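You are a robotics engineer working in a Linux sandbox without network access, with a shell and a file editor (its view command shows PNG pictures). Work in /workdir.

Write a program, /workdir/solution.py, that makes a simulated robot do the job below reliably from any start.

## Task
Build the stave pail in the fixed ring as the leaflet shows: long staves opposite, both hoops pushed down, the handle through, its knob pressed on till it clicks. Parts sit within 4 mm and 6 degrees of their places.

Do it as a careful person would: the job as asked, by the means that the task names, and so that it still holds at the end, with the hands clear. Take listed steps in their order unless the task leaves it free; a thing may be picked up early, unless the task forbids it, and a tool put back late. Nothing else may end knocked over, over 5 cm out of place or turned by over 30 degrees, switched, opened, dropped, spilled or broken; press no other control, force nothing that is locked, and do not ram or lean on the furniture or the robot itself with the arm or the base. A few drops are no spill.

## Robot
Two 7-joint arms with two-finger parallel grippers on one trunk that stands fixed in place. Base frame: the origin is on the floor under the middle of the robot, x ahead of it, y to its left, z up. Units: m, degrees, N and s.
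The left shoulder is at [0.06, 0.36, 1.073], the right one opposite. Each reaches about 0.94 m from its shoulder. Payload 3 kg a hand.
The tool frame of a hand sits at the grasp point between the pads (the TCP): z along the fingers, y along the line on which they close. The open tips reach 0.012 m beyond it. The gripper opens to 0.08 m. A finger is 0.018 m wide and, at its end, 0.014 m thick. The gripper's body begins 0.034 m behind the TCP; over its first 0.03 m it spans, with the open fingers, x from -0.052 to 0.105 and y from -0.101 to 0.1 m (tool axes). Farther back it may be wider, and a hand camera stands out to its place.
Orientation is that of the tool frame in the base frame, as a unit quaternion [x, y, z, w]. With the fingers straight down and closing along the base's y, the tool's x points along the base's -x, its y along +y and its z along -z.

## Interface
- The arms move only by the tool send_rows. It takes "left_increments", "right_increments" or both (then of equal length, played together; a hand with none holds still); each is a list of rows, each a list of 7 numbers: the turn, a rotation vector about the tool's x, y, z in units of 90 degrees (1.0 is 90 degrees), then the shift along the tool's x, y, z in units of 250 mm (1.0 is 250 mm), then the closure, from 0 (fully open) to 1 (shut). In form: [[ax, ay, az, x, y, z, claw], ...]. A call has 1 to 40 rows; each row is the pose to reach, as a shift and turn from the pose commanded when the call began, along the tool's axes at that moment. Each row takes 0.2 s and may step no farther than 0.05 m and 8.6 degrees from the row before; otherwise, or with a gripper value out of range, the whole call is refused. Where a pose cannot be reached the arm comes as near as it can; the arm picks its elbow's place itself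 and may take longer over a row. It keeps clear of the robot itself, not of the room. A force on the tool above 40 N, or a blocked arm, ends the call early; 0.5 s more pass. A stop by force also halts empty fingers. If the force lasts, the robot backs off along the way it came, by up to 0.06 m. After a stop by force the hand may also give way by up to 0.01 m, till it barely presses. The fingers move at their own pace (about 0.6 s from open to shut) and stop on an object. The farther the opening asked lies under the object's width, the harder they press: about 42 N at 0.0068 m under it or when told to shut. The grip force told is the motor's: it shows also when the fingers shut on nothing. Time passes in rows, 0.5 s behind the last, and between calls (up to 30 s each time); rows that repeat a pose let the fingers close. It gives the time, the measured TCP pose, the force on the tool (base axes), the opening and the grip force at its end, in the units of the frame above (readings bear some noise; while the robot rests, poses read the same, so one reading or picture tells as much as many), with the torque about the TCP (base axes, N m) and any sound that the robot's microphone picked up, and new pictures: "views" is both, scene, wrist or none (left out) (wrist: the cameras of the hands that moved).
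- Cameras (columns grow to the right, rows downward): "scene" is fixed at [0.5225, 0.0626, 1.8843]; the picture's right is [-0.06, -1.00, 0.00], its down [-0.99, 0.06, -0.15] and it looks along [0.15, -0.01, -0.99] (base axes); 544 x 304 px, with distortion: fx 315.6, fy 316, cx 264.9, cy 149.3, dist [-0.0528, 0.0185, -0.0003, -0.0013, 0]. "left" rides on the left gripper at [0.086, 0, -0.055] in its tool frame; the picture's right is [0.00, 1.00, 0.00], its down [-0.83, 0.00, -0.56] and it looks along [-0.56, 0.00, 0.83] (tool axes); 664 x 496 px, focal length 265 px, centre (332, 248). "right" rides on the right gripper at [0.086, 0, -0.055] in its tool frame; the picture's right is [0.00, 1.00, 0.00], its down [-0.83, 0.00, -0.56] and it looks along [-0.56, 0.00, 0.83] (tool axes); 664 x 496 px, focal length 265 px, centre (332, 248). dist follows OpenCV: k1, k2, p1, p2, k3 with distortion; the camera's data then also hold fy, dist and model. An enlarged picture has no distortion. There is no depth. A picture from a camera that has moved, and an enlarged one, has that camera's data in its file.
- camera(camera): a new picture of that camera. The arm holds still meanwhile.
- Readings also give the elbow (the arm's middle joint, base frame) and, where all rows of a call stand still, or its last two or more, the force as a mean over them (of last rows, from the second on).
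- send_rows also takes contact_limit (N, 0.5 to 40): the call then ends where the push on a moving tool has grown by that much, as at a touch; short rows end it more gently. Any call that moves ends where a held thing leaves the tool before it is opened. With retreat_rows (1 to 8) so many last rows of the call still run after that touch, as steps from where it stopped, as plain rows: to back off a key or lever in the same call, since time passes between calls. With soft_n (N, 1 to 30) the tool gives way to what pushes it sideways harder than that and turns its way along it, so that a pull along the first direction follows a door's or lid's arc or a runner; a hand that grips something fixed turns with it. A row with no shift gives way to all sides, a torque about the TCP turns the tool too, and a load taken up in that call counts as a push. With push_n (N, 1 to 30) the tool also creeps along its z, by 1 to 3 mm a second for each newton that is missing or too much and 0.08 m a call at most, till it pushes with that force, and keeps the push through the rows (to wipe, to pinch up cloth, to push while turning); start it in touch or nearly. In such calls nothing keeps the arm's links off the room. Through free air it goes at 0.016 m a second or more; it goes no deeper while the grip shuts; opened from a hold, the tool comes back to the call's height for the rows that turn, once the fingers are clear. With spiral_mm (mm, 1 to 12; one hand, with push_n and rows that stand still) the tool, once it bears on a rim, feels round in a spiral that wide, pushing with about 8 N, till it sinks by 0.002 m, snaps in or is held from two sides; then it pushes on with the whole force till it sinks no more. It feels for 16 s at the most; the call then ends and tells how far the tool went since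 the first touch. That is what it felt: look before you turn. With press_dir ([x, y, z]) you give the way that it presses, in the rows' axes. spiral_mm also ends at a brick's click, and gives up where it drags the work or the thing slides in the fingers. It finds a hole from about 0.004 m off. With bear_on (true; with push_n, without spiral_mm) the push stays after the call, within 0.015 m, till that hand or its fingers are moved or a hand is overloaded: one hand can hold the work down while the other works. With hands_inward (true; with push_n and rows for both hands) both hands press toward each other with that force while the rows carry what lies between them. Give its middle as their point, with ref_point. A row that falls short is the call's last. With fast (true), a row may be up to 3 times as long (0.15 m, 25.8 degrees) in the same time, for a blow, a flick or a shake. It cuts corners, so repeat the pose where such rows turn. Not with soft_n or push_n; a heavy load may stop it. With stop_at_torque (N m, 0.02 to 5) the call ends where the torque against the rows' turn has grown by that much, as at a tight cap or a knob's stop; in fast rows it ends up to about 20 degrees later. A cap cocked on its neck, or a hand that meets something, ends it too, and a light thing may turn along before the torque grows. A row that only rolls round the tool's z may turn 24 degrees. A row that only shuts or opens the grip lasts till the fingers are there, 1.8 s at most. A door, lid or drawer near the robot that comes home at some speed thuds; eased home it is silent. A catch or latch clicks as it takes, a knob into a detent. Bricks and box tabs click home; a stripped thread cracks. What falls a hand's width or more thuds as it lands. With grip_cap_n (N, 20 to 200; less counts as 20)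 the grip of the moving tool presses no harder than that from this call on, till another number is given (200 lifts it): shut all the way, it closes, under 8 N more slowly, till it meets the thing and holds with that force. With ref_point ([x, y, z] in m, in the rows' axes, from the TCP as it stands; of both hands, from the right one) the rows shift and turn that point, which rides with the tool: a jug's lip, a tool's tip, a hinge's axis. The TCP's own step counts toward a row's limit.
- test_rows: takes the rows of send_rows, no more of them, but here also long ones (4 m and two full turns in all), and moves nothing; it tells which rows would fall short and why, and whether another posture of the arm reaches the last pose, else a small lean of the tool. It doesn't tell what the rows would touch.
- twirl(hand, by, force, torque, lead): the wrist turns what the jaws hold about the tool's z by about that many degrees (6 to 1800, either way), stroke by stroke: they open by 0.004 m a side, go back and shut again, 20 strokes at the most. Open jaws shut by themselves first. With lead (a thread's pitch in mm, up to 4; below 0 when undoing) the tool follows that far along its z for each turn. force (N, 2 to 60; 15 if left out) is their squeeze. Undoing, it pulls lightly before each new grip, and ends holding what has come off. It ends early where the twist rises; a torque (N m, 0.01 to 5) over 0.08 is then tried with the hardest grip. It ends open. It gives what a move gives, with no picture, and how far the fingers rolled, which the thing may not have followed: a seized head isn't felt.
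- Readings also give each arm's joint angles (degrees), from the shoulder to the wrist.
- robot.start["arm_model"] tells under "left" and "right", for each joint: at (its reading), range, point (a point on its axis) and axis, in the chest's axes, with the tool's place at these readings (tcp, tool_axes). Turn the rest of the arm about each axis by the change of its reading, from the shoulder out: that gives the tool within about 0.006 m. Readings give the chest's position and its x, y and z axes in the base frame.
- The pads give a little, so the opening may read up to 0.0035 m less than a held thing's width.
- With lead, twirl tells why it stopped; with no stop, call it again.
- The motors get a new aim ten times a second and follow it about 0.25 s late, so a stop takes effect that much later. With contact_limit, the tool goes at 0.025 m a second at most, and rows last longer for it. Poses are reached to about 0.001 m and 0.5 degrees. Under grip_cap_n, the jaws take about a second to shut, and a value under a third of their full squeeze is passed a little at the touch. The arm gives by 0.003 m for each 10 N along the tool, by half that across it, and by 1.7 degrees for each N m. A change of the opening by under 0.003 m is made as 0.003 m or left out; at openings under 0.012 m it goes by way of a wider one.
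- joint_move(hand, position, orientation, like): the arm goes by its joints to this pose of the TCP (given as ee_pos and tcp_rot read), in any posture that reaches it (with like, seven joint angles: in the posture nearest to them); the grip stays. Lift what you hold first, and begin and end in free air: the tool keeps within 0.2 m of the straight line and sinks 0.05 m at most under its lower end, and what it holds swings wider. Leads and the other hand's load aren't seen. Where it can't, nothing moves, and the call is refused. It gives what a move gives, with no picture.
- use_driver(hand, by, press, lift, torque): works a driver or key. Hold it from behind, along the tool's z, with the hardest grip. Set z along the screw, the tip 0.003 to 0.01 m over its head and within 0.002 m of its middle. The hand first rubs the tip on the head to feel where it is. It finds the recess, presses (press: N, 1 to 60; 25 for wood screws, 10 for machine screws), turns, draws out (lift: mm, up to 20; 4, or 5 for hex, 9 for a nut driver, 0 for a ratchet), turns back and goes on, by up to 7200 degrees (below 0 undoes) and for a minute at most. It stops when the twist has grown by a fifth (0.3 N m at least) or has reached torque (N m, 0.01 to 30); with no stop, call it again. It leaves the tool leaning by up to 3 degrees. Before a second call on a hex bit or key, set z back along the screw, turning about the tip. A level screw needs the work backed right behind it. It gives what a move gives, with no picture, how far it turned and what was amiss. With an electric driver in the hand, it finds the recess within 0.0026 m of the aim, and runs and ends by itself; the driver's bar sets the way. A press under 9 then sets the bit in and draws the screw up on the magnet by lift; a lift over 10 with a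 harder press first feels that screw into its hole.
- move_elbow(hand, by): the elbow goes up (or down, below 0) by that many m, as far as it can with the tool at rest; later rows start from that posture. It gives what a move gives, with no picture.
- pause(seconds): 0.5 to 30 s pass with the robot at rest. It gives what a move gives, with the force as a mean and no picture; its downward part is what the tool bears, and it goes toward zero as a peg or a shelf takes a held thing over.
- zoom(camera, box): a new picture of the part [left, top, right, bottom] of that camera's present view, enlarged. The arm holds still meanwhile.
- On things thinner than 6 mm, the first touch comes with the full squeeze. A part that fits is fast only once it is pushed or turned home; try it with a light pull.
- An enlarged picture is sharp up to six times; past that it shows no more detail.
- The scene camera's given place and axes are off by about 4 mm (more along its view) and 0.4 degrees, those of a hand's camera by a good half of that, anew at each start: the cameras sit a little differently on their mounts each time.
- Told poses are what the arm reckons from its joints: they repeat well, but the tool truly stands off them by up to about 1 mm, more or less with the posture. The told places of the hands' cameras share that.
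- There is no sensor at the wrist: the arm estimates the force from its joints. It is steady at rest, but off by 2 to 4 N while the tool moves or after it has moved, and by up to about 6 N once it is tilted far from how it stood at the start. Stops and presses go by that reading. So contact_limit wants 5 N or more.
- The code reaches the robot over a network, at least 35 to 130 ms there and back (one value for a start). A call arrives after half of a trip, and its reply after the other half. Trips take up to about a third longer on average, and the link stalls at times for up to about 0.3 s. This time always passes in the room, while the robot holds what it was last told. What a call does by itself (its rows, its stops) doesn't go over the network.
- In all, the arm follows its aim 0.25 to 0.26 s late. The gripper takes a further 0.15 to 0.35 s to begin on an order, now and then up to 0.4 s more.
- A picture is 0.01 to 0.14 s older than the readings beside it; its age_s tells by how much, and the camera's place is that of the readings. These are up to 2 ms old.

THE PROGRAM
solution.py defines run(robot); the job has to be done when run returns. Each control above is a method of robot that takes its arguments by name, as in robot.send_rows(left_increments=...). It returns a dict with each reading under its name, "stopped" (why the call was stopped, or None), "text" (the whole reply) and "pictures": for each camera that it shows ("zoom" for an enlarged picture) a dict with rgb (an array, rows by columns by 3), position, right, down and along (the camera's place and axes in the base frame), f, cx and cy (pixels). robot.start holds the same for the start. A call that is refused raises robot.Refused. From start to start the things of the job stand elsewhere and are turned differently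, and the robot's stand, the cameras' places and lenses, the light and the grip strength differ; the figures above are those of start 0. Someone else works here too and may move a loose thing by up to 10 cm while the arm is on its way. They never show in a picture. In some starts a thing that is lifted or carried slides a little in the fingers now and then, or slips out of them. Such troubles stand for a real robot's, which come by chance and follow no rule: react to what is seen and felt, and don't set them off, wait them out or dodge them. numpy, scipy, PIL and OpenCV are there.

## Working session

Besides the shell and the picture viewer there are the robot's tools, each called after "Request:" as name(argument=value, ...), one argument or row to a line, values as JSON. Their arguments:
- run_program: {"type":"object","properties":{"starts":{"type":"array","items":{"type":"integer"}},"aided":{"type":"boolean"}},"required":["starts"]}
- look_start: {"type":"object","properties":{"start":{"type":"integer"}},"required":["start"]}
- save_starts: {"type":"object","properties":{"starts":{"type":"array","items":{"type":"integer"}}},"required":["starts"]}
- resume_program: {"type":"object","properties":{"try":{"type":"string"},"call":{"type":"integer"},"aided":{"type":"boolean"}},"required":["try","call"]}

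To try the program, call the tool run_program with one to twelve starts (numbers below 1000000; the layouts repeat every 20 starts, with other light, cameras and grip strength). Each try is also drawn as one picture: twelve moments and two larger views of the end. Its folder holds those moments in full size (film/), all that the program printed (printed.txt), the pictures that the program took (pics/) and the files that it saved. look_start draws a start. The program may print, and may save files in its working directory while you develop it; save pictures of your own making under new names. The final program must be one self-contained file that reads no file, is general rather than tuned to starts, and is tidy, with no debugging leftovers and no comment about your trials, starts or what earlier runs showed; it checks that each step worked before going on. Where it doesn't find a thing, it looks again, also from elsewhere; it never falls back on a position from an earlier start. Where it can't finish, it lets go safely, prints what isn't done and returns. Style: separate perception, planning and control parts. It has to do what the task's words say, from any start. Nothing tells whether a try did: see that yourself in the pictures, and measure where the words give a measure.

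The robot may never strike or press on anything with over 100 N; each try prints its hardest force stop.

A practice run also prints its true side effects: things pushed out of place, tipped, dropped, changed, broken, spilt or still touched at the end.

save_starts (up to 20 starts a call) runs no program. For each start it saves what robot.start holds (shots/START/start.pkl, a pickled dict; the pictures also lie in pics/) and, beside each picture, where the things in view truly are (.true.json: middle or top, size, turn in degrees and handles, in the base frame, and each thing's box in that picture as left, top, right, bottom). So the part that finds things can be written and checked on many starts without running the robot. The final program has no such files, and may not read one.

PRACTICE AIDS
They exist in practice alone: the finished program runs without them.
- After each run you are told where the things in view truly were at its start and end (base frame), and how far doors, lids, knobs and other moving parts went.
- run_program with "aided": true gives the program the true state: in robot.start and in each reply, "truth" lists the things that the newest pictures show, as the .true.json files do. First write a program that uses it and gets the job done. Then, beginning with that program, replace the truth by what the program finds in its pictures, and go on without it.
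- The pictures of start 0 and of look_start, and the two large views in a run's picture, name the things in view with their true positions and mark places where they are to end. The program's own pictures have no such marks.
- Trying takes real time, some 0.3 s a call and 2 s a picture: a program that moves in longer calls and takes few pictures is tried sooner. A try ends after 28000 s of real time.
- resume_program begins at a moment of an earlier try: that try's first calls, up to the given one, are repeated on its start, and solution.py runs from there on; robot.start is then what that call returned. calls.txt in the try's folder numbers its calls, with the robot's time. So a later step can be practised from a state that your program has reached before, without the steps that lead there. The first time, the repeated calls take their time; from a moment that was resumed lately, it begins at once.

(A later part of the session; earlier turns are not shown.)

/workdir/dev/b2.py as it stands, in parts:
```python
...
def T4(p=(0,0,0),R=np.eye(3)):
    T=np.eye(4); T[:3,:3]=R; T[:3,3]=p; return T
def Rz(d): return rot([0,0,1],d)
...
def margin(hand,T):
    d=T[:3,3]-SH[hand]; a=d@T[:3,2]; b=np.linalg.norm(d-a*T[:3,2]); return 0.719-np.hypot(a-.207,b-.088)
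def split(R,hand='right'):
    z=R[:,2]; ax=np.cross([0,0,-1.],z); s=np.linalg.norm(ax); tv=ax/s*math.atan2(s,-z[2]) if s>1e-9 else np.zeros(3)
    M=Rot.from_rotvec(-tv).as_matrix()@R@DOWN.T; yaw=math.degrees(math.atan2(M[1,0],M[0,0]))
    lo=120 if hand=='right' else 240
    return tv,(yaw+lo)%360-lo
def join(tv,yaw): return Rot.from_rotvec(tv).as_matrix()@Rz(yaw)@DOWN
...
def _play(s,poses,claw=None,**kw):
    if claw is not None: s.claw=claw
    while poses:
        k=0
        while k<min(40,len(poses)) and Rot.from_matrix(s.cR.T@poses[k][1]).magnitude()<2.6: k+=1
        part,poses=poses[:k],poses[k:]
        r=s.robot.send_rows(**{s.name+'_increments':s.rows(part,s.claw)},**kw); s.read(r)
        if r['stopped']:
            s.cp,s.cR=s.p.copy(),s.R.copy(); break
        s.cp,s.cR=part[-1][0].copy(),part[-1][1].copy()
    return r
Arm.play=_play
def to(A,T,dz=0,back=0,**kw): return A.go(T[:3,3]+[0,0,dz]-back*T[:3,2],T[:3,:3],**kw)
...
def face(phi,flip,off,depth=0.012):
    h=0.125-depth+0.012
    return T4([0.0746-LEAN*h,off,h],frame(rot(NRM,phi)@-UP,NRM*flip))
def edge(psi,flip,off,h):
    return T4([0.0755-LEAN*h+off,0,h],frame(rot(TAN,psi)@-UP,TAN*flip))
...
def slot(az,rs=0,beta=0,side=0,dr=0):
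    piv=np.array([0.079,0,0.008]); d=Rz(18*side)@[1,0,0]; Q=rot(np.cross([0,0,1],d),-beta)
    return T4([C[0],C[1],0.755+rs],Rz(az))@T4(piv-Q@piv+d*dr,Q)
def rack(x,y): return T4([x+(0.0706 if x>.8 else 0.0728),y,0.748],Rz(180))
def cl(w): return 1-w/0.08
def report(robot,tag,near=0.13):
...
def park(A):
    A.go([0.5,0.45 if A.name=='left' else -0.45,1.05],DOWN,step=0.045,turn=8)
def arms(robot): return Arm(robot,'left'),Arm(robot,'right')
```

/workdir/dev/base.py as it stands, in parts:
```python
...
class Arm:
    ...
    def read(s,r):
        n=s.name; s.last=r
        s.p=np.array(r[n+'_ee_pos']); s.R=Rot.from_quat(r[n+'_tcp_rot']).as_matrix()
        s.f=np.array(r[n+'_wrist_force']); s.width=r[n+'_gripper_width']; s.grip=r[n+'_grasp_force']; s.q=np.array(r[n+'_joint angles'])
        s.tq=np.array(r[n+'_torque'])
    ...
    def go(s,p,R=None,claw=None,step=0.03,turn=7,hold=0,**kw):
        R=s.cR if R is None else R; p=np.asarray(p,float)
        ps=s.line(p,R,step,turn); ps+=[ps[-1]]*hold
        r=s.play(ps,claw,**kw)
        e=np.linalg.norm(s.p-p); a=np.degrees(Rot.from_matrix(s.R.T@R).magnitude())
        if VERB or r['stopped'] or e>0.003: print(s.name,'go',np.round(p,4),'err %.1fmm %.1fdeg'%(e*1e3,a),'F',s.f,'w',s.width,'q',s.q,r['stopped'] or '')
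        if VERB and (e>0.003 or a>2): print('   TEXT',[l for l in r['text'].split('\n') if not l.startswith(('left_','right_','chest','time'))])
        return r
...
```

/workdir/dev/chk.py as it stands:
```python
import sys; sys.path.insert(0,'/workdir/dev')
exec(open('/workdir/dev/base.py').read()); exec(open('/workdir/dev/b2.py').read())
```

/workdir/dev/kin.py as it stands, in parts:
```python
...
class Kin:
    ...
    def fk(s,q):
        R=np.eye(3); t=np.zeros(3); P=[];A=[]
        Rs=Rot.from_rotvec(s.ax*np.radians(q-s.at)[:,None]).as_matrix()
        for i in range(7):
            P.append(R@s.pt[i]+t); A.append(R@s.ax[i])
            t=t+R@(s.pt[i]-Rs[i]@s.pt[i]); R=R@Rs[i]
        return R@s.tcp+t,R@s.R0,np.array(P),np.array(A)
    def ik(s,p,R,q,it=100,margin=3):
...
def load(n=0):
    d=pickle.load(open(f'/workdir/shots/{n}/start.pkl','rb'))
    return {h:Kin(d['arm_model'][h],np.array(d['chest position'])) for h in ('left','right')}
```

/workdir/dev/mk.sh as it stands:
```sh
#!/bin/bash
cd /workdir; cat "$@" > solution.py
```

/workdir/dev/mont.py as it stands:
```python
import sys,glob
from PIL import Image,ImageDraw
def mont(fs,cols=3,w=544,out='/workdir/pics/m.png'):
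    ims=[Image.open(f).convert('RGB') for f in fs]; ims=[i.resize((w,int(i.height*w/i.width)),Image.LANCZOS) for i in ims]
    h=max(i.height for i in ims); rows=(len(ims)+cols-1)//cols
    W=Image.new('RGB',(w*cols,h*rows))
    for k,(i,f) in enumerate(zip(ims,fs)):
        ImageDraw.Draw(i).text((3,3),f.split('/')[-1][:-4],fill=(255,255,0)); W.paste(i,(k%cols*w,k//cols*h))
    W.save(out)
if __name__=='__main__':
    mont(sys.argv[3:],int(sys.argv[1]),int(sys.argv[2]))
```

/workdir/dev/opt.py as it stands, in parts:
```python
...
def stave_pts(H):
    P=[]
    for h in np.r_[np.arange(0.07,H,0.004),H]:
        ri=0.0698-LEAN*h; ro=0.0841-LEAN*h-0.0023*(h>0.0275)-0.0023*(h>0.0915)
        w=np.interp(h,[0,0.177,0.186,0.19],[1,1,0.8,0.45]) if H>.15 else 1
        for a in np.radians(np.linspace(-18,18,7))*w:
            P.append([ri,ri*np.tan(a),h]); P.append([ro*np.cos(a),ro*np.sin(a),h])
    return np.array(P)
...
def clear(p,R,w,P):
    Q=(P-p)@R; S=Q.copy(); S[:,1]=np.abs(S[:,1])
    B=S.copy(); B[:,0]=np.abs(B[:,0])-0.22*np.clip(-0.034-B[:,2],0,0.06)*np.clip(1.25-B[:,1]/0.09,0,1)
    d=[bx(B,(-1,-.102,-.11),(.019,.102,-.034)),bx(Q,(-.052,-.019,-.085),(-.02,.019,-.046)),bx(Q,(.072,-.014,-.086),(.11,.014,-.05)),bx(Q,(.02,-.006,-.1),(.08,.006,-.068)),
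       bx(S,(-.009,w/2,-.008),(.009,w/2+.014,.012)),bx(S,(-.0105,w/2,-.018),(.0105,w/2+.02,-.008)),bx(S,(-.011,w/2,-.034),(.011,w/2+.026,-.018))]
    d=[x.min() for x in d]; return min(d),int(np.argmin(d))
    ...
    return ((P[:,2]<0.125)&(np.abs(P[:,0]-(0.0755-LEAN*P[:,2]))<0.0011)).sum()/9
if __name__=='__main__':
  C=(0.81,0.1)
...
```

View /workdir/pics/m.png

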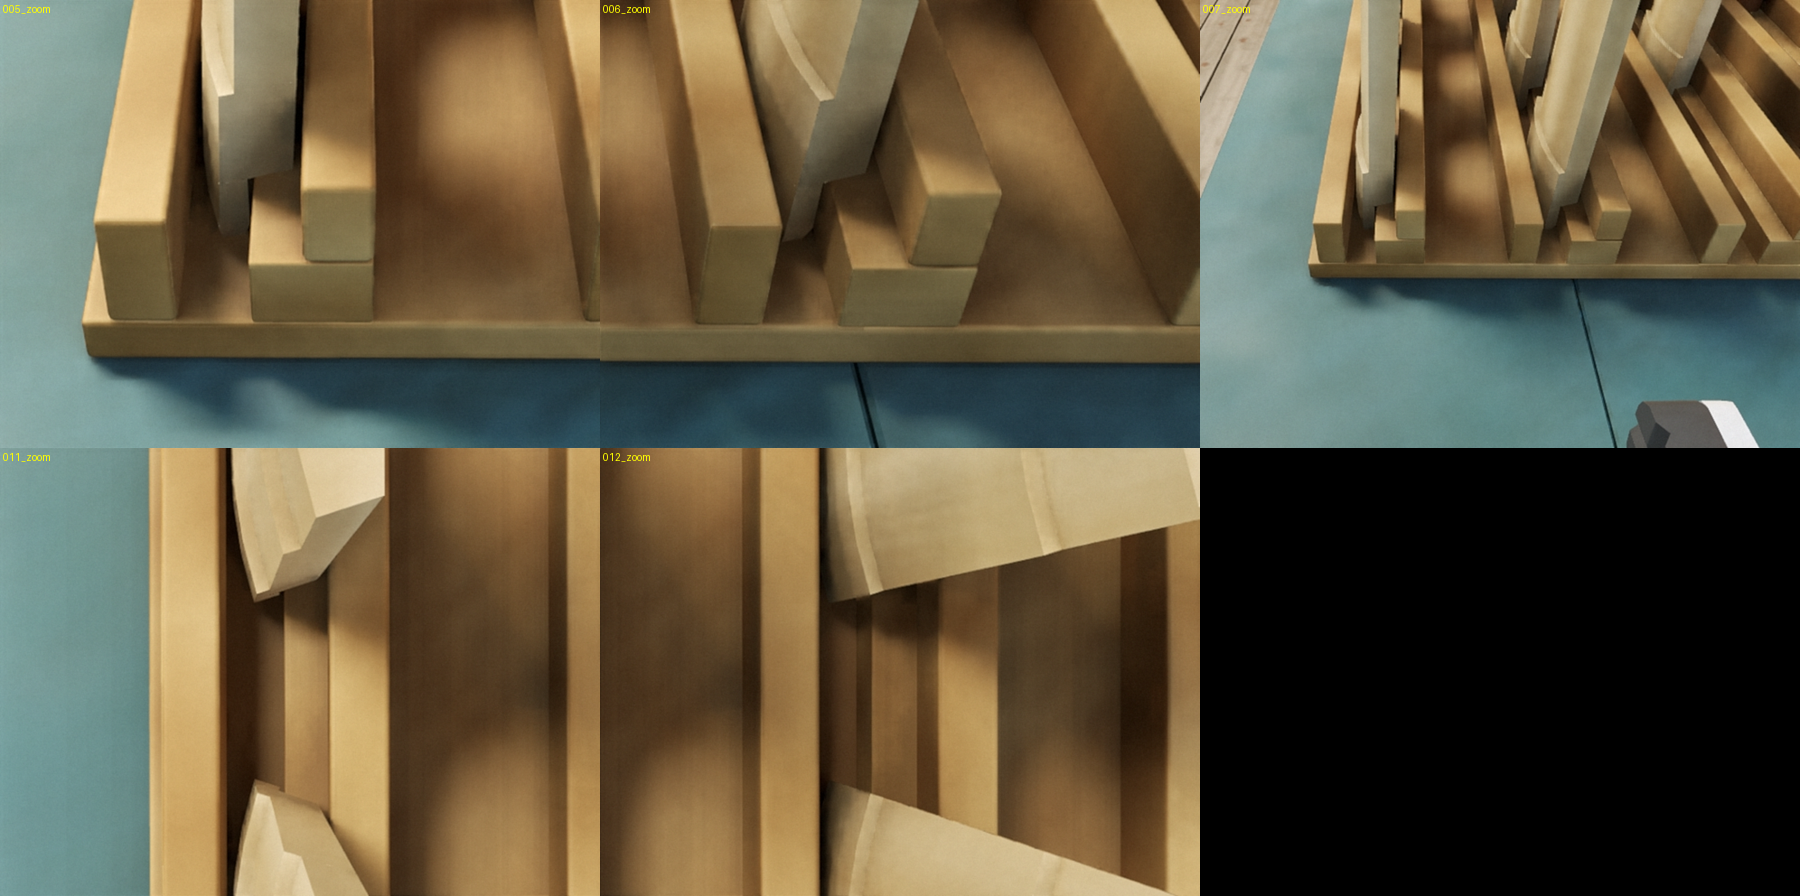

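```bash
cd /workdir/dev; cat > opt4.py <<'E'
exec(open('/workdir/dev/chk.py').read())
from kin import *
import opt
K=load()
def q7(T,hand):
    k=K[hand]; q=k.at.copy(); p,R,_,_=k.fk(q); t0,y0=split(R,hand); t1,y1=split(T[:3,:3],hand)
    rng=k.rng.copy(); k.rng[6]=(-400,400)
    for t in np.linspace(0,1,12): q,e=k.ik(p+(T[:3,3]-p)*t,join(t0+(t1-t0)*t,y0+(y1-y0)*t),q,margin=0)
    k.rng[:]=rng
    return q[6]
def put(az):
    T=slot(az); P=opt.stave_pts(0.19 if abs(az)==90 else .125)@T[:3,:3].T+T[:3,3]; return P[P[:,2]>0.86]
obst=np.concatenate([put(a) for a in (90,-90)])
if __name__=='__main__':
  for az,hand in [(54,'left'),(18,'left'),(234,'right'),(198,'right'),(162,'right'),(126,'right'),(234,'left'),(198,'left')]:
    for flip in (1,-1):
      s=''
      for rs in (0.003,0.010,0.018):
        S=slot(az,rs); best=None
        for phi in range(-36,37,2):
            for off in np.arange(-.012,.0121,.004):
                G=face(phi,flip,off); T=S@G; m=margin(hand,T)
                if m<0.003: continue
                c,part=opt.clear(T[:3,3],T[:3,:3],0.016,obst); sc=min(c,0.012)-abs(phi)*5e-5-abs(off)*.1
                if best is None or sc>best[0]: best=(sc,c,m,part,phi,off,T,G)
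        if best: s+=' | c%.1f m%.0f p%d phi%d o%.0f q%.0f'%(best[1]*1e3,best[2]*1e3,best[3],best[4],best[5]*1e3,q7(best[6],hand))
      if best: s+=' || rack q%.0f m%.0f'%(q7(rack(.649,-.09)@best[7],hand),1e3*margin(hand,rack(.649,-.09)@best[7]))
      print(az,hand,flip,s)
E
time python3 opt4.py
```

```text
54 left 1  | c0.9 m3 p3 phi-6 o-12 q-19 | c5.6 m3 p0 phi-6 o-12 q-19 | c6.4 m9 p0 phi-8 o-12 q-19 || rack q129 m42
54 left -1  | c-10.5 m21 p0 phi-8 o0 q-191 | c-10.1 m21 p1 phi-8 o0 q-191 | c-4.3 m5 p0 phi-2 o4 q-193 || rack q-45 m46
18 left 1  | c2.4 m3 p0 phi-22 o-4 q-62 | c6.8 m4 p0 phi-24 o-8 q-63 | c12.0 m5 p0 phi-26 o-12 q-64 || rack q131 m-0
18 left -1  | c2.4 m3 p0 phi-22 o-4 q112 | c5.6 m3 p1 phi-22 o-4 q112 | c6.0 m5 p1 phi-22 o0 q112 || rack q-45 m1
234 right 1  | c5.9 m4 p0 phi18 o0 q-101 | c6.7 m4 p0 phi18 o0 q-101 | c8.2 m4 p0 phi18 o0 q-101 || rack q-48 m115
234 right -1  | c1.7 m13 p0 phi26 o0 q81 | c4.4 m9 p0 phi22 o0 q78 | c8.2 m4 p0 phi18 o0 q75 || rack q126 m115
198 right 1  | c-9.8 m3 p0 phi-30 o-4 q-83 | c-2.0 m3 p0 phi-32 o-12 q-83 | c3.5 m3 p0 phi-32 o-12 q-83 || rack q-94 m178
198 right -1  | c-9.8 m3 p0 phi-30 o-4 q92 | c-2.0 m3 p0 phi-32 o-12 q92 | c3.5 m3 p0 phi-32 o-12 q92 || rack q78 m178
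162 right 1  | c12.4 m6 p0 phi-16 o0 q-38 | c14.6 m7 p0 phi-16 o0 q-38 | c17.1 m6 p0 phi-16 o0 q-38 || rack q-75 m166
162 right -1  | c12.4 m6 p0 phi-16 o0 q135 | c14.6 m7 p0 phi-16 o0 q135 | c17.1 m6 p0 phi-16 o0 q136 || rack q96 m166
126 right 1  | c1.7 m10 p0 phi-26 o0 q3 | c2.9 m6 p0 phi-24 o0 q3 | c5.4 m6 p0 phi-24 o0 q3 || rack q-85 m175
126 right -1  | c2.0 m5 p0 phi-24 o0 q-171 | c2.9 m6 p0 phi-24 o0 q-171 | c5.4 m6 p0 phi-24 o0 q-171 || rack q86 m175
234 left 1  | c9.0 m59 p0 phi8 o-4 q-180 | c9.9 m49 p2 phi4 o-8 q-181 | c11.4 m49 p0 phi4 o-8 q-181 || rack q123 m66
234 left -1  | c1.7 m107 p0 phi26 o0 q-15 | c4.4 m97 p0 phi22 o0 q-14 | c8.2 m87 p0 phi18 o0 q-12 || rack q-57 m89
198 left 1  | c18.3 m58 p2 phi0 o0 q127 | c18.8 m57 p2 phi0 o0 q127 | c20.2 m57 p2 phi0 o0 q127 || rack q126 m53
198 left -1  | c12.9 m80 p1 phi10 o0 q-50 | c12.7 m71 p1 phi6 o0 q-48 | c13.1 m62 p1 phi2 o0 q-46 || rack q-46 m58
real	0m3.583s
user	0m3.163s
sys	0m0.076s
```

```bash
cd /workdir/dev; cat > t4.py <<'E'
VERB=False
def run(robot):
    L,A=arms(robot); park(A)
    G=face(0,-1,0,0.015); P=rack(0.649,-0.097)@G; az=126
    to(L,P,dz=0.06,claw=0.7); to(L,P,step=0.015); to(L,P,claw=1); to(L,P,dz=0.06,step=0.015); to(L,P,dz=0.15)
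    S=slot(az)@G; to(L,S,dz=0.15); to(L,S,dz=0.025); to(L,S,dz=0.001,step=0.006); to(L,S,dz=0.001,claw=0.7); to(L,S,dz=0.04)
    report(robot,'home')
    for kind,rs,dr,dt,beta in [('f',.02,0,0,0),('f',.03,0,0,0),('e',.02,0,0,0),('e',.025,1,0,0),('e',.02,2,0,0),('e',.02,-1,0,0),('f',.018,0,0,4),('f',.018,1.5,0,4),('f',.012,0,0,6),('f',.012,1,0,8),('e',.02,1,2,0),('e',.02,3,0,0),('e',.02,-2,0,0),('e',.02,4,0,0),('e',.02,-3,0,0)]:
        G=face(0,-1,0,0.012); S=slot(az)@G
        to(L,S,dz=0.04,claw=0.45); to(L,S,step=0.015); to(L,S,claw=1)
        if not .008<L.width<.012: print('lost',L.width); return
        if kind=='e':
            to(L,S,claw=0.7); to(L,S,dz=0.04); G=edge(-16,1,0.002,0.125); S=slot(az)@G
            to(L,S,dz=0.04,claw=0.2); to(L,S,step=0.015); to(L,S,claw=1)
        to(L,S,dz=0.03,step=0.01); w=L.width
        D=slot(az,rs,beta,0,dr*1e-3)@T4([0,dt*1e-3,0])@G
        to(L,D,dz=0.01); to(L,D,step=0.004,hold=1); f=L.f
        to(L,D,claw=cl(w+0.008),hold=2); to(L,D,dz=0.04)
        report(robot,'%s rs%.0f dr%.1f dt%.1f b%d w%.4f'%(kind,rs*1e3,dr,dt,beta,w))
E
./mk.sh dev/base.py dev/b2.py dev/t4.py
```

```text
(no output)
```

Request:
run_program(
  starts=[1],
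  aided=true,
)

```text
start 1: the program ran to its end; ended at 41 s after 33 calls; force stops 0; side effects: none; picture: runs/012_start1/film.png
truly, at the start (base frame, m): long stave middle [0.854, -0.263, 0.843], turned -180.0 degrees; short stave middle [0.785, -0.18, 0.81], turned -180.0 degrees; short stave middle [0.785, -0.097, 0.81], turned -180.0 degrees; short stave middle [0.717, -0.263, 0.81], turned -180.0 degrees; short stave middle [0.717, -0.18, 0.81], turned -180.0 degrees; long stave middle [0.854, -0.097, 0.843], turned -180.0 degrees; short stave middle [0.717, -0.097, 0.81], turned -180.0 degrees; short stave middle [0.649, -0.263, 0.81], turned -180.0 degrees; short stave middle [0.649, -0.18, 0.81], turned -180.0 degrees; short stave middle [0.649, -0.097, 0.81], turned -180.0 degrees; broad hoop middle [0.87, 0.335, 0.749], turned -90.0 degrees; narrow hoop middle [0.688, 0.414, 0.746], turned -86.0 degrees; pail handle middle [0.644, 0.134, 0.758], turned 0.0 degrees; handle knob middle [0.671, 0.014, 0.75], turned -19.0 degrees; pail bottom middle [0.81, 0.1, 0.761], turned -90.0 degrees
truly, at the end (base frame, m): long stave middle [0.854, -0.263, 0.843], turned -180.0 degrees; short stave middle [0.785, -0.18, 0.81], turned -180.0 degrees; short stave middle [0.785, -0.097, 0.81], turned -180.0 degrees; short stave middle [0.717, -0.263, 0.81], turned -180.0 degrees; short stave middle [0.717, -0.18, 0.81], turned -180.0 degrees; long stave middle [0.854, -0.097, 0.843], turned -180.0 degrees; short stave middle [0.717, -0.097, 0.81], turned -180.0 degrees; short stave middle [0.649, -0.263, 0.81], turned -180.0 degrees; short stave middle [0.649, -0.18, 0.81], turned -180.0 degrees; short stave middle [0.802, 0.112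, 0.774], turned 126.0 degrees; broad hoop middle [0.87, 0.335, 0.749], turned -90.0 degrees; narrow hoop middle [0.688, 0.414, 0.746], turned -86.0 degrees; pail handle middle [0.644, 0.134, 0.758], turned 0.0 degrees; handle knob middle [0.671, 0.014, 0.75], turned -19.0 degrees; pail bottom middle [0.811, 0.099, 0.761], turned -90.0 degrees; leaflet middle [1.095, 0.192, 0.873], turned -84.0 degrees
home s az126 r73.0 z0.755 t0 y126
f rs20 dr0.0 dt0.0 b0 w0.0091 s az124 r72.7 z0.755 t1 y126
f rs30 dr0.0 dt0.0 b0 w0.0091 s az124 r14.4 z0.761 t87 y126 | B [0.811, 0.099, 0.761] -90.0
lost 0.0
```

```bash
cd /workdir/dev; cat > t5.py <<'E'
VERB=False
def rep(robot,tag,cam='left'):
    r=robot.camera(camera=cam)
    print(tag,[(t['name'][0],t['centre'],t['tilt'],t['yaw']) for t in r['truth'] if 'stave' in t['name'] and t['centre'][1]>0 and t['centre'][1]<0.1])
def run(robot):
    L,A=arms(robot)
    G=face(16,-1,0.010); P=rack(0.649,-0.097)@G
    to(L,P,dz=0.06,claw=0.7); to(L,P,step=0.015); to(L,P,claw=1); to(L,P,dz=0.06,step=0.015); to(L,P,dz=0.22); print(L.width)
    S=slot(-54,0.03,4,-1,0.001)@G
    to(L,S,dz=0.18); to(L,S,dz=0.03)
    for rs in (0.03,0.022,0.018,0.014,0.010,0.006,0.002):
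        S=slot(-54,rs,4,-1,0.001)@G; to(L,S,step=0.004,hold=1); rep(robot,'%.3f m%.1f e%s F%s'%(rs,1e3*margin('left',S),np.round((L.p-S[:3,3])*1e3,1),L.f))
    to(L,S,claw=cl(0.016),hold=2); rep(robot,'open')
    to(L,S,dz=0.03,step=0.01); to(L,S,dz=0.1); park(L); report(robot,'end')
E
./mk.sh dev/base.py dev/b2.py dev/t5.py; tail -4 ../runs/010_start1/calls.txt
```

```text
30 57.8 s camera
31 59.2 s send_rows
32 62.8 s send_rows
33 62.8 s camera
```

Request:
resume_program(
  try="010_start1",
  call=33,
  aided=true,
)

```text
start 1: the program ran to its end; ended at 97 s after 27 calls; force stops 0; side effects: none; picture: runs/013_start1/film.png
truly, at the start (base frame, m): long stave middle [0.854, -0.263, 0.843], turned -180.0 degrees; short stave middle [0.785, -0.18, 0.81], turned -180.0 degrees; short stave middle [0.785, -0.097, 0.81], turned -180.0 degrees; short stave middle [0.717, -0.263, 0.81], turned -180.0 degrees; short stave middle [0.717, -0.18, 0.81], turned -180.0 degrees; long stave middle [0.854, -0.097, 0.843], turned -180.0 degrees; short stave middle [0.717, -0.097, 0.81], turned -180.0 degrees; short stave middle [0.649, -0.263, 0.81], turned -180.0 degrees; short stave middle [0.649, -0.18, 0.81], turned -180.0 degrees; short stave middle [0.649, -0.097, 0.81], turned -180.0 degrees; broad hoop middle [0.87, 0.335, 0.749], turned -90.0 degrees; narrow hoop middle [0.688, 0.414, 0.746], turned -86.0 degrees; pail handle middle [0.644, 0.134, 0.758], turned 0.0 degrees; handle knob middle [0.671, 0.014, 0.75], turned -19.0 degrees; pail bottom middle [0.81, 0.1, 0.761], turned -90.0 degrees
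truly, at the end (base frame, m): long stave middle [0.81, 0.054, 0.847], turned -90.0 degrees; short stave middle [0.785, -0.18, 0.81], turned -180.0 degrees; short stave middle [0.785, -0.097, 0.81], turned -180.0 degrees; short stave middle [0.717, -0.263, 0.81], turned -180.0 degrees; short stave middle [0.717, -0.18, 0.81], turned -180.0 degrees; long stave middle [0.808, 0.172, 0.85], turned 90.0 degrees; short stave middle [0.717, -0.097, 0.81], turned -180.0 degrees; short stave middle [0.649, -0.263, 0.81], turned -180.0 degrees; short stave middle [0.649, -0.18, 0.81], turned -180.0 degrees; short stave middle [0.764, 0.086, 0.777], turned -48.0 degrees; broad hoop middle [0.87, 0.335, 0.749], turned -90.0 degrees; narrow hoop middle [0.688, 0.414, 0.746], turned -86.0 degrees; pail handle middle [0.644, 0.134, 0.758], turned 0.0 degrees; handle knob middle [0.671, 0.014, 0.75], turned -19.0 degrees
388] err 84.1mm 39.9deg F [ 0.9 -1.7  2.5] w 0.0091 q [23.9 48.5  2.7 67.  -4.9 54.  25.3] 
left go [0.8559 0.0576 0.9088] err 84.7mm 39.9deg F [ 1.2 -1.   2.9] w 0.0091 q [23.8 49.9  2.6 69.  -5.  50.8 25.4] 
0.030 m1.2 e[-76.6 -36.    3.5] F[ 1.2 -1.   2.9] [('l', [0.809, 0.054, 0.847], 17, -90.0), ('s', [0.762, 0.017, 0.849], 6, -94.0)]
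left go [0.8559 0.0576 0.9008] err 85.4mm 39.9deg F [-0.9 -0.6  1.7] w 0.0091 q [23.8 50.3  2.5 69.5 -5.  49.8 25.4] 
0.022 m1.3 e[-77.6 -35.5   3.3] F[-0.9 -0.6  1.7] [('l', [0.809, 0.054, 0.847], 17, -90.0), ('s', [0.761, 0.018, 0.841], 6, -94.0)]
left go [0.8559 0.0576 0.8968] err 85.5mm 39.9deg F [ 1.1 -1.6  1.2] w 0.0091 q [23.8 50.4  2.5 69.9 -5.  49.4 25.4] 
0.018 m1.3 e[-78.  -34.7   4.2] F[ 1.1 -1.6  1.2] [('l', [0.809, 0.054, 0.847], 17, -90.0), ('s', [0.761, 0.019, 0.838], 6, -94.0)]
left go [0.8559 0.0576 0.8928] err 85.5mm 39.9deg F [ 1.1 -1.   4.1] w 0.0091 q [23.7 50.6  2.5 69.9 -5.  49.2 25.4] 
0.014 m1.3 e[-77.9 -34.8   5.8] F[ 1.1 -1.   4.1] [('l', [0.809, 0.054, 0.847], 17, -90.0), ('s', [0.761, 0.019, 0.836], 6, -94.0)]
left go [0.8559 0.0576 0.8888] err 85.9mm 39.9deg F [ 0.1 -0.4  9.8] w 0.0091 q [23.6 50.5  2.6 70.2 -4.9 48.8 25.3] 
0.010 m1.3 e[-78.1 -34.4   9.8] F[ 0.1 -0.4  9.8] [('l', [0.809, 0.054, 0.847], 17, -90.0), ('s', [0.761, 0.019, 0.836], 6, -94.0)]
left go [0.8559 0.0576 0.8848] err 86.0mm 39.9deg F [-0.4 -0.1 15.2] w 0.0091 q [23.6 50.5  2.7 70.1 -4.9 48.8 25.2] 
0.006 m1.2 e[-77.7 -34.3  13.8] F[-0.4 -0.1 15.2] [('l', [0.809, 0.054, 0.847], 17, -90.0), ('s', [0.761, 0.019, 0.836], 6, -94.0)]
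left go [0.8559 0.0576 0.8808] err 86.4mm 39.9deg F [-1.7  1.3 20.5] w 0.0091 q [23.5 50.5  2.7 70.3 -4.8 48.4 25.1] 
0.002 m1.2 e[-77.4 -34.1  17.9] F[-1.7  1.3 20.5] [('l', [0.809, 0.054, 0.847], 17, -90.0), ('s', [0.761, 0.019, 0.836], 6, -95.0)]
left go [0.8559 0.0576 0.8808] err 86.4mm 39.9deg F [ 0.7 -0.6  2.9] w 0.0161 q [23.5 50.3  2.7 70.5 -4.9 48.3 25.2] 
open [('l', [0.809, 0.054, 0.847], 17, -90.0), ('s', [0.764, 0.086, 0.777], 89, -48.0)]
left go [0.8559 0.0576 0.9108] err 85.4mm 40.0deg F [-0.1  0.3  0.2] w 0.0161 q [23.8 49.7  2.6 69.1 -4.9 50.8 25.3] 
left go [0.8559 0.0576 0.9808] err 83.0mm 39.9deg F [-0.3  0.2  1.5] w 0.0161 q [24.1 47.5  2.8 62.6 -4.6 59.5 24.9] 
left go [0.5  0.45 1.05] err 284.6mm 40.0deg F [-0.5  1.8  1.3] w 0.0161 q [-12.5  38.5   0.   57.8  -5.5  86.9 -51.6] 
end l az-90 r46.0 z0.753 t17 y-90 | l az92 r72.0 z0.755 t0 y90 | s az-163 r48.1 z0.764 t89 y-48
```

```bash
cd /workdir; cut -c1-330 runs/013_start1/printed.txt | head -8
```

```text
left go [ 0.6538 -0.107   0.933 ] err 3.0mm 0.2deg F [0.5 0.5 4.2] w 0.0238 q [ 17.6  44.6  24.2  79.2  -2.4  52.  -53.9] 
left go [ 0.6538 -0.107   0.933 ] err 3.2mm 0.3deg F [1.2 1.2 1.1] w 0.0091 q [ 17.4  44.4  24.3  79.5  -2.4  51.7 -53.8] 
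0.0091
left go [0.8559 0.0576 1.0888] err 81.0mm 40.4deg F [0.5 0.3 1.2] w 0.0091 q [25.4 60.9  3.4 22.9 -5.  85.8 23.5] 
left go [0.8559 0.0576 0.9388] err 84.1mm 39.9deg F [ 0.9 -1.7  2.5] w 0.0091 q [23.9 48.5  2.7 67.  -4.9 54.  25.3] 
left go [0.8559 0.0576 0.9088] err 84.7mm 39.9deg F [ 1.2 -1.   2.9] w 0.0091 q [23.8 49.9  2.6 69.  -5.  50.8 25.4] 
0.030 m1.2 e[-76.6 -36.    3.5] F[ 1.2 -1.   2.9] [('l', [0.809, 0.054, 0.847], 17, -90.0), ('s', [0.762, 0.017, 0.849], 6, -94.0)]
left go [0.8559 0.0576 0.9008] err 85.4mm 39.9deg F [-0.9 -0.6  1.7] w 0.0091 q [23.8 50.3  2.5 69.5 -5.  49.8 25.4] 
```

```bash
cd /workdir/dev; python3 - <<'E'
s=open('b2.py').read()
s=s.replace("""        if r['stopped']:
            s.cp,s.cR=s.p.copy(),s.R.copy(); break
        s.cp,s.cR=part[-1][0].copy(),part[-1][1].copy()
""","""        if r['stopped'] or 'out of reach' in r['text']:
            if not r['stopped']: print([l for l in r['text'].split('\\n') if 'out of reach' in l])
            s.cp,s.cR=s.p.copy(),s.R.copy(); break
        s.cp,s.cR=part[-1][0].copy(),part[-1][1].copy()
        if np.linalg.norm(s.f)<6 and (np.linalg.norm(s.p-s.cp)>0.0015): s.cp,s.cR=s.p.copy(),s.R.copy()
""")
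s+='''
def fine(A,T,**kw):
    to(A,T,**kw)
    for _ in range(2):
        if np.linalg.norm(A.p-T[:3,3])<0.0003 and Rot.from_matrix(A.R.T@T[:3,:3]).magnitude()<0.003: break
        A.cp,A.cR=A.p.copy(),A.R.copy(); to(A,T,hold=1)
def up(T,dz,back=0): S=T.copy(); S[:3,3]+=np.array([0,0,dz])-back*T[:3,2]; return S
'''
open('b2.py','w').write(s)
s=open('t5.py').read()
s=s.replace("to(L,P,dz=0.06,claw=0.7); to(L,P,step=0.015)","to(L,P,dz=0.06,claw=0.7); fine(L,up(P,.03)); to(L,P,step=0.015)")
s=s.replace("to(L,S,dz=0.18); to(L,S,dz=0.03)","L.go([0.80,0.10,1.09],S[:3,:3]); L.go([0.83,0.08,0.96]); to(L,S,dz=0.02); fine(L,S)")
open('t5.py','w').write(s)
E
./mk.sh dev/base.py dev/b2.py dev/t5.py
```

```text
(no output)
```

Request:
resume_program(
  try="010_start1",
  call=33,
  aided=true,
)

```text
start 1: the program ran to its end; ended at 102 s after 34 calls; force stops 0; side effects: none; picture: runs/014_start1/film.png
truly, at the start (base frame, m): long stave middle [0.854, -0.263, 0.843], turned -180.0 degrees; short stave middle [0.785, -0.18, 0.81], turned -180.0 degrees; short stave middle [0.785, -0.097, 0.81], turned -180.0 degrees; short stave middle [0.717, -0.263, 0.81], turned -180.0 degrees; short stave middle [0.717, -0.18, 0.81], turned -180.0 degrees; long stave middle [0.854, -0.097, 0.843], turned -180.0 degrees; short stave middle [0.717, -0.097, 0.81], turned -180.0 degrees; short stave middle [0.649, -0.263, 0.81], turned -180.0 degrees; short stave middle [0.649, -0.18, 0.81], turned -180.0 degrees; short stave middle [0.649, -0.097, 0.81], turned -180.0 degrees; broad hoop middle [0.87, 0.335, 0.749], turned -90.0 degrees; narrow hoop middle [0.688, 0.414, 0.746], turned -86.0 degrees; pail handle middle [0.644, 0.134, 0.758], turned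 0.0 degrees; handle knob middle [0.671, 0.014, 0.75], turned -19.0 degrees; pail bottom middle [0.81, 0.1, 0.761], turned -90.0 degrees
truly, at the end (base frame, m): long stave middle [0.81, 0.004, 0.85], turned -90.0 degrees; short stave middle [0.785, -0.18, 0.81], turned -180.0 degrees; short stave middle [0.785, -0.097, 0.81], turned -180.0 degrees; short stave middle [0.717, -0.263, 0.81], turned -180.0 degrees; short stave middle [0.717, -0.18, 0.81], turned -180.0 degrees; long stave middle [0.808, 0.172, 0.85], turned 90.0 degrees; short stave middle [0.717, -0.097, 0.81], turned -180.0 degrees; short stave middle [0.649, -0.263, 0.81], turned -180.0 degrees; short stave middle [0.649, -0.18, 0.81], turned -180.0 degrees; short stave middle [0.853, 0.04, 0.817], turned -55.0 degrees; broad hoop middle [0.87, 0.335, 0.749], turned -90.0 degrees; narrow hoop middle [0.688, 0.414, 0.746], turned -86.0 degrees; pail handle middle [0.644, 0.134, 0.758], turned 0.0 degrees; handle knob middle [0.671, 0.014, 0.75], turned -19.0 degrees
left go [ 0.6538 -0.107   0.933 ] err 3.0mm 0.2deg F [0.5 0.5 4.2] w 0.0238 q [ 17.6  44.6  24.2  79.2  -2.4  52.  -53.9] 
0.0091
0.030 m1.2 e[-0.7  0.3  0.1] F[1. 0. 1.] [('l', [0.81, 0.004, 0.85], 16, -90.0), ('s', [0.852, 0.043, 0.846], 4, -55.0)]
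0.022 m1.3 e[ 0.2 -0.5  0.4] F[ 0.4 -0.4  3. ] [('l', [0.81, 0.004, 0.85], 16, -90.0), ('s', [0.852, 0.043, 0.839], 4, -55.0)]
0.018 m1.3 e[ 0.1 -0.5  0.3] F[ 0.8 -2.   2.8] [('l', [0.81, 0.004, 0.85], 16, -90.0), ('s', [0.852, 0.043, 0.835], 4, -55.0)]
0.014 m1.3 e[ 0.  -0.4  0.5] F[-0.2 -0.8  2. ] [('l', [0.81, 0.004, 0.85], 16, -90.0), ('s', [0.852, 0.043, 0.831], 4, -55.0)]
0.010 m1.3 e[-0.3  0.1  1.1] F[0.4 0.  1.1] [('l', [0.81, 0.004, 0.85], 16, -90.0), ('s', [0.852, 0.044, 0.827], 4, -55.0)]
0.006 m1.2 e[-0.5  0.3  0.3] F[ 0.4 -1.6  1.5] [('l', [0.81, 0.004, 0.85], 16, -90.0), ('s', [0.852, 0.044, 0.823], 4, -55.0)]
0.002 m1.2 e[-0.3  0.4  0.6] F[-0.5 -0.9  3.1] [('l', [0.811, 0.004, 0.85], 16, -90.0), ('s', [0.852, 0.044, 0.819], 4, -55.0)]
open [('l', [0.811, 0.004, 0.85], 16, -90.0), ('s', [0.852, 0.042, 0.818], 2, -55.0)]
['left hand out of reach, approached as far as the arm can: row 3 (row 3: the arm is stretched; short by 0.024 m and 0.0 degrees)']
left go [0.8559 0.0576 0.9808] err 23.0mm 0.3deg F [ 1.  -0.7  1.8] w 0.0161 q [23.9 70.5 -4.9 26.5 -4.6 69.9 60.9] 
end l az-90 r96.0 z0.754 t16 y-90 | l az92 r72.0 z0.755 t0 y90 | s az-54 r73.8 z0.755 t0 y-55
```

View /workdir/runs/014_start1/film.png

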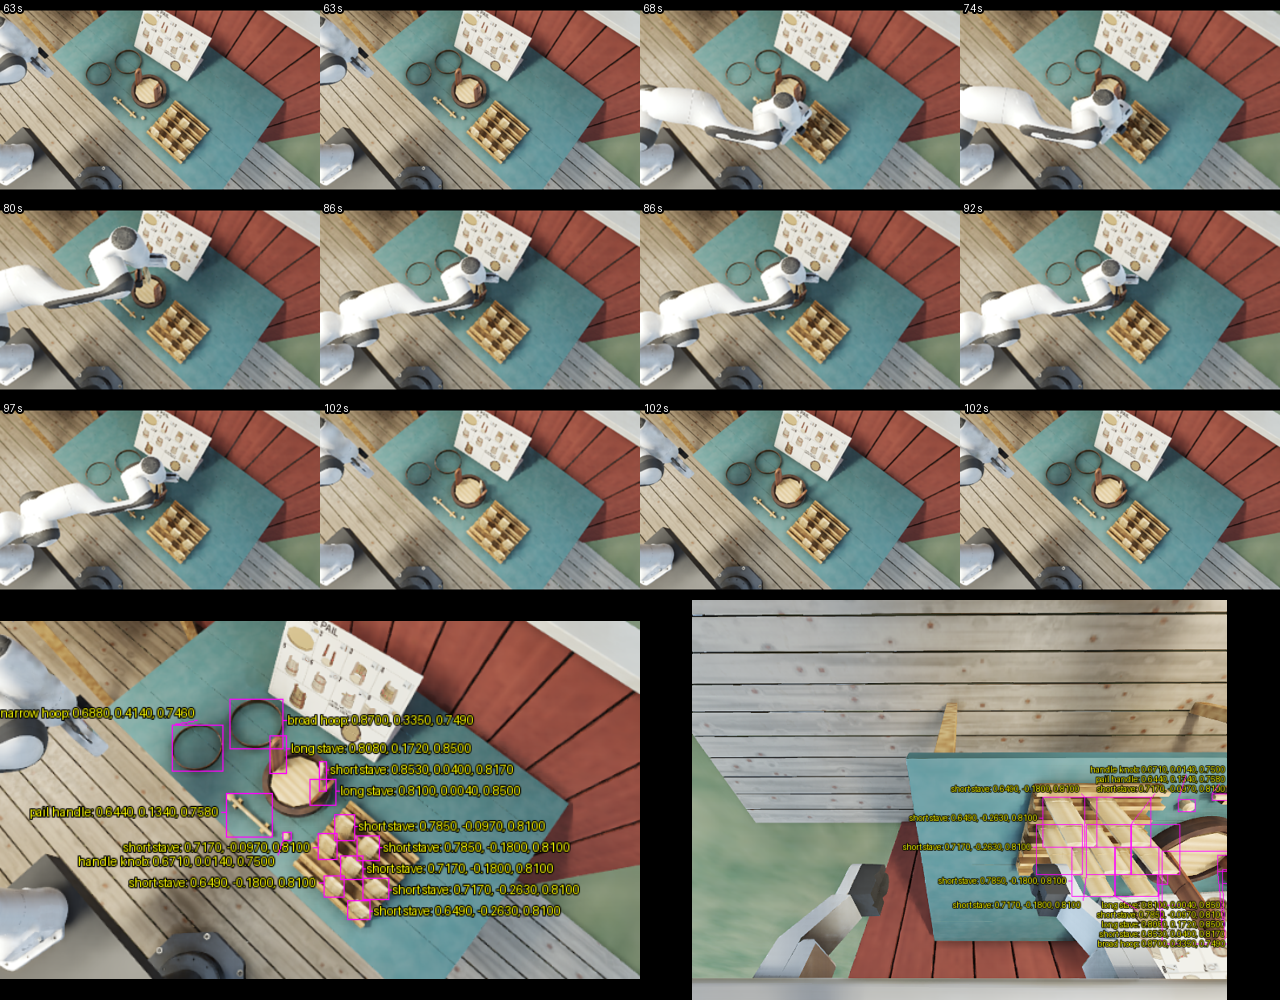

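```bash
cd /workdir; ls runs/014_start1/film runs/014_start1/pics; cat runs/014_start1/calls.txt | tail -36 | tr '\n' ';'
```

```text
runs/014_start1/film:
00_63s.png
01_63s.png
02_68s.png
03_74s.png
04_80s.png
05_86s.png
06_86s.png
07_92s.png
08_97s.png
09_102s.png
10_102s.png
11_102s.png

runs/014_start1/pics:
044_scene.json
044_scene.png
064_left.json
064_left.png
066_left.json
066_left.png
068_left.json
068_left.png
070_left.json
070_left.png
073_left.json
073_left.png
075_left.json
075_left.png
077_left.json
077_left.png
079_left.json
079_left.png
085_scene.json
085_scene.png
32 62.8 s send_rows;33 62.8 s camera;34 67.4 s send_rows;35 68.3 s send_rows;36 69.2 s send_rows;37 70.2 s send_rows;38 71.3 s send_rows;39 72.5 s send_rows;40 74.0 s send_rows;41 75.8 s send_rows;42 80.1 s send_rows;43 81.6 s send_rows;44 83.0 s send_rows;45 83.7 s send_rows;46 84.7 s send_rows;47 85.6 s send_rows;48 86.5 s send_rows;49 86.6 s camera;50 87.9 s send_rows;51 88.0 s camera;52 89.2 s send_rows;53 89.2 s camera;54 90.3 s send_rows;55 90.4 s camera;56 91.6 s send_rows;57 91.6 s camera;58 92.8 s send_rows;59 92.8 s camera;60 94.0 s send_rows;61 94.0 s camera;62 95.6 s send_rows;63 95.6 s camera;64 97.0 s send_rows;65 98.1 s send_rows;66 102.4 s send_rows;67 102.4 s camera;
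```

```bash
cd /workdir/dev; python3 - <<'E'
s=open('t5.py').read()
s=s.replace("L.go([0.80,0.10,1.09],S[:3,:3]); L.go([0.83,0.08,0.96]); to(L,S,dz=0.02); fine(L,S)","d=Rz(78)@[1,0,0]; L.go([0.81,0.11,1.09],S[:3,:3]); L.go(S[:3,3]+0.05*d+[-.012,0,0.03]); L.go(S[:3,3]+0.02*d); rep(robot,'pre'); fine(L,S,step=0.005)")
s=s.replace("to(L,S,dz=0.03,step=0.01); to(L,S,dz=0.1); park(L)","to(L,S,back=0.03,step=0.01); to(L,S,dz=0.05,back=0.1); park(L)")
open('t5.py','w').write(s)
E
./mk.sh dev/base.py dev/b2.py dev/t5.py
```

```text
(no output)
```

Request:
resume_program(
  try="010_start1",
  call=33,
  aided=true,
)

```text
start 1: the program ran to its end; ended at 103 s after 35 calls; force stops 1, the hardest at 43 N; side effects: none; picture: runs/015_start1/film.png
truly, at the start (base frame, m): long stave middle [0.854, -0.263, 0.843], turned -180.0 degrees; short stave middle [0.785, -0.18, 0.81], turned -180.0 degrees; short stave middle [0.785, -0.097, 0.81], turned -180.0 degrees; short stave middle [0.717, -0.263, 0.81], turned -180.0 degrees; short stave middle [0.717, -0.18, 0.81], turned -180.0 degrees; long stave middle [0.854, -0.097, 0.843], turned -180.0 degrees; short stave middle [0.717, -0.097, 0.81], turned -180.0 degrees; short stave middle [0.649, -0.263, 0.81], turned -180.0 degrees; short stave middle [0.649, -0.18, 0.81], turned -180.0 degrees; short stave middle [0.649, -0.097, 0.81], turned -180.0 degrees; broad hoop middle [0.87, 0.335, 0.749], turned -90.0 degrees; narrow hoop middle [0.688, 0.414, 0.746], turned -86.0 degrees; pail handle middle [0.644, 0.134, 0.758], turned 0.0 degrees; handle knob middle [0.671, 0.014, 0.75], turned -19.0 degrees; pail bottom middle [0.81, 0.1, 0.761], turned -90.0 degrees
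truly, at the end (base frame, m): long stave middle [0.807, 0.028, 0.85], turned -91.0 degrees; short stave middle [0.785, -0.18, 0.81], turned -180.0 degrees; short stave middle [0.785, -0.097, 0.81], turned -180.0 degrees; short stave middle [0.717, -0.263, 0.81], turned -180.0 degrees; short stave middle [0.717, -0.18, 0.81], turned -180.0 degrees; long stave middle [0.806, 0.152, 0.849], turned 90.0 degrees; short stave middle [0.717, -0.097, 0.81], turned -180.0 degrees; short stave middle [0.649, -0.263, 0.81], turned -180.0 degrees; short stave middle [0.649, -0.18, 0.81], turned -180.0 degrees; short stave middle [0.803, 0.093, 0.774], turned -46.0 degrees; broad hoop middle [0.87, 0.335, 0.749], turned -90.0 degrees; narrow hoop middle [0.688, 0.414, 0.746], turned -86.0 degrees; pail handle middle [0.644, 0.134, 0.758], turned 0.0 degrees; handle knob middle [0.671, 0.014, 0.75], turned -19.0 degrees
576 0.9088] err 7.2mm 1.3deg F [ 1.6 -5.8 29. ] w 0.0091 q [24.7 70.9 -5.8 31.8 -5.3 65.  62. ] 
left go [0.8559 0.0576 0.9088] err 7.2mm 1.3deg F [ 1.7 -5.7 29. ] w 0.0091 q [24.7 70.9 -5.7 31.8 -5.3 65.  62. ] 
0.030 m1.2 e[-2.7 -0.2  6.7] F[ 1.7 -5.7 29. ] [('l', [0.808, 0.028, 0.85], 0, -91.0), ('s', [0.849, 0.044, 0.853], 3, -55.0)]
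left go [0.8559 0.0576 0.9008] err 13.8mm 2.2deg F [ 3.2 -7.  36.9] w 0.0091 q [24.9 72.1 -6.2 29.7 -5.6 66.5 62.2] 
0.022 m1.3 e[-4.2  0.2 13.1] F[ 3.2 -7.  36.9] [('l', [0.806, 0.026, 0.851], 2, -91.0), ('s', [0.847, 0.046, 0.851], 2, -55.0)]
left go [0.8559 0.0576 0.8968] err 17.4mm 2.3deg F [ 1.5 -7.5 39.6] w 0.0091 q [25.  72.5 -6.3 29.2 -5.7 66.5 62.3] 
0.018 m1.3 e[-4.  -1.  16.9] F[ 1.5 -7.5 39.6] [('l', [0.806, 0.027, 0.851], 1, -91.0), ('s', [0.848, 0.045, 0.851], 2, -55.0)]
left go [0.8559 0.0576 0.8928] err 20.8mm 2.8deg F [ 0.4 -0.1  4.5] w 0.0091 q [25.  72.5 -6.3 28.9 -6.1 67.  62.4] stopped in row 2 (left hand): the force on the tool passed its limit at 43 N (the readings are from after the stop); the commanded pose is now the measured one
0.014 m1.3 e[-3.8  0.6 20.4] F[ 0.4 -0.1  4.5] [('l', [0.807, 0.028, 0.85], 0, -91.0), ('s', [0.849, 0.046, 0.851], 2, -55.0)]
left go [0.8559 0.0576 0.8888] err 22.9mm 3.5deg F [ 1.2 -5.7 31. ] w 0.0091 q [25.6 71.9 -6.9 30.5 -6.1 66.7 62.6] 
0.010 m1.3 e[-7.7 -2.1 21.4] F[ 1.2 -5.7 31. ] [('l', [0.803, 0.025, 0.851], 3, -91.0), ('s', [0.845, 0.045, 0.847], 2, -55.0)]
left go [0.8559 0.0576 0.8848] err 26.0mm 4.0deg F [ 1.4 -6.8 35.4] w 0.0091 q [25.8 72.3 -7.1 29.8 -6.3 67.3 62.8] 
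0.006 m1.2 e[-8.5 -1.9 24.5] F[ 1.4 -6.8 35.4] [('l', [0.803, 0.025, 0.851], 3, -91.0), ('s', [0.844, 0.046, 0.846], 2, -55.0)]
left go [0.8559 0.0576 0.8808] err 29.5mm 4.3deg F [ 2.8 -8.5 39.5] w 0.0091 q [26.  72.4 -7.2 29.8 -6.5 67.4 63. ] 
0.002 m1.2 e[-9.4 -3.  27.8] F[ 2.8 -8.5 39.5] [('l', [0.802, 0.025, 0.851], 3, -91.0), ('s', [0.844, 0.045, 0.846], 3, -55.0)]
left go [0.8559 0.0576 0.8808] err 29.2mm 4.6deg F [ 2.  -8.6 39.6] w 0.0161 q [25.9 72.9 -7.3 28.9 -6.5 68.4 62.8] 
open [('l', [0.805, 0.028, 0.851], 2, -91.0), ('s', [0.803, 0.093, 0.774], 87, -44.0)]
left go [0.8477 0.0559 0.9096] err 5.6mm 1.0deg F [-0.9 -2.6 10.8] w 0.0161 q [25.7 65.3 -5.9 42.3 -5.3 60.1 62.9] 
left go [0.5  0.45 1.05] err 4.9mm 0.7deg F [ 1.1 -1.2  2.7] w 0.0161 q [  4.4 -15.8 -15.5 139.4  -4.4  55.7  -8.3] 
end l az-92 r72.1 z0.755 t0 y-91 | l az94 r52.2 z0.753 t13 y90 | s az-135 r9.9 z0.761 t87 y-46
```

```bash
cd /workdir; head -c 900 runs/015_start1/printed.txt; ls runs/015_start1/pics/*.png; python3 dev/mont.py 3 600 $(ls runs/015_start1/pics/*left.png | head -2) runs/015_start1/film/06*.png $(ls runs/005_start16/pics/*zoom.png | head -3)
```

```text
left go [ 0.6538 -0.107   0.933 ] err 3.0mm 0.2deg F [0.5 0.5 4.2] w 0.0238 q [ 17.6  44.6  24.2  79.2  -2.4  52.  -53.9] 
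0.0091
left go [0.86   0.0772 0.9088] err 9.2mm 1.6deg F [ 2.3 -2.  14.3] w 0.0091 q [23.8 66.4 -5.8 39.8 -5.5 61.4 60.4] 
pre [('l', [0.81, 0.029, 0.85], 0, -90.0), ('s', [0.852, 0.064, 0.855], 2, -55.0)]
left go [0.8559 0.0576 0.9088] err 7.4mm 1.7deg F [ 1.2 -0.7 10.8] w 0.0091 q [24.9 70.1 -5.9 33.2 -5.5 64.6 62. ] 
left go [0.8559 0.0576 0.9088] err 7.5mm 1.1deg F [ 0.3 -3.5 19.3] w 0.0091 q [24.6 71.3 -5.6 30.9 -5.  65.5 62.1] 
left go [0.8559 0.0576 0.9088] err 7.2mm 1.3deg F [ 1.6 -5.8 29. ] w 0.0091 q [24.7 70.9 -5.8 31.8 -5.3 65.  62. ] 
left go [0.8559 0.0576 0.9088] err 7.2mm 1.3deg F [ 1.7 -5.7 29. ] w 0.0091 q [24.7 70.9 -5.7 31.8 -5.3 65.  62. ] 
0.030 m1.2 e[-2.7 -0.2  6.7] F[ 1.7 -5.7 29. ] [('l', [0.808, 0.028, 0.85], 0, -91.0), ('s', [0.849, 0.044,runs/015_start1/pics/044_scene.png
runs/015_start1/pics/059_left.png
runs/015_start1/pics/065_left.png
runs/015_start1/pics/067_left.png
runs/015_start1/pics/069_left.png
runs/015_start1/pics/072_left.png
runs/015_start1/pics/074_left.png
runs/015_start1/pics/076_left.png
runs/015_start1/pics/078_left.png
runs/015_start1/pics/081_left.png
runs/015_start1/pics/086_scene.png
```

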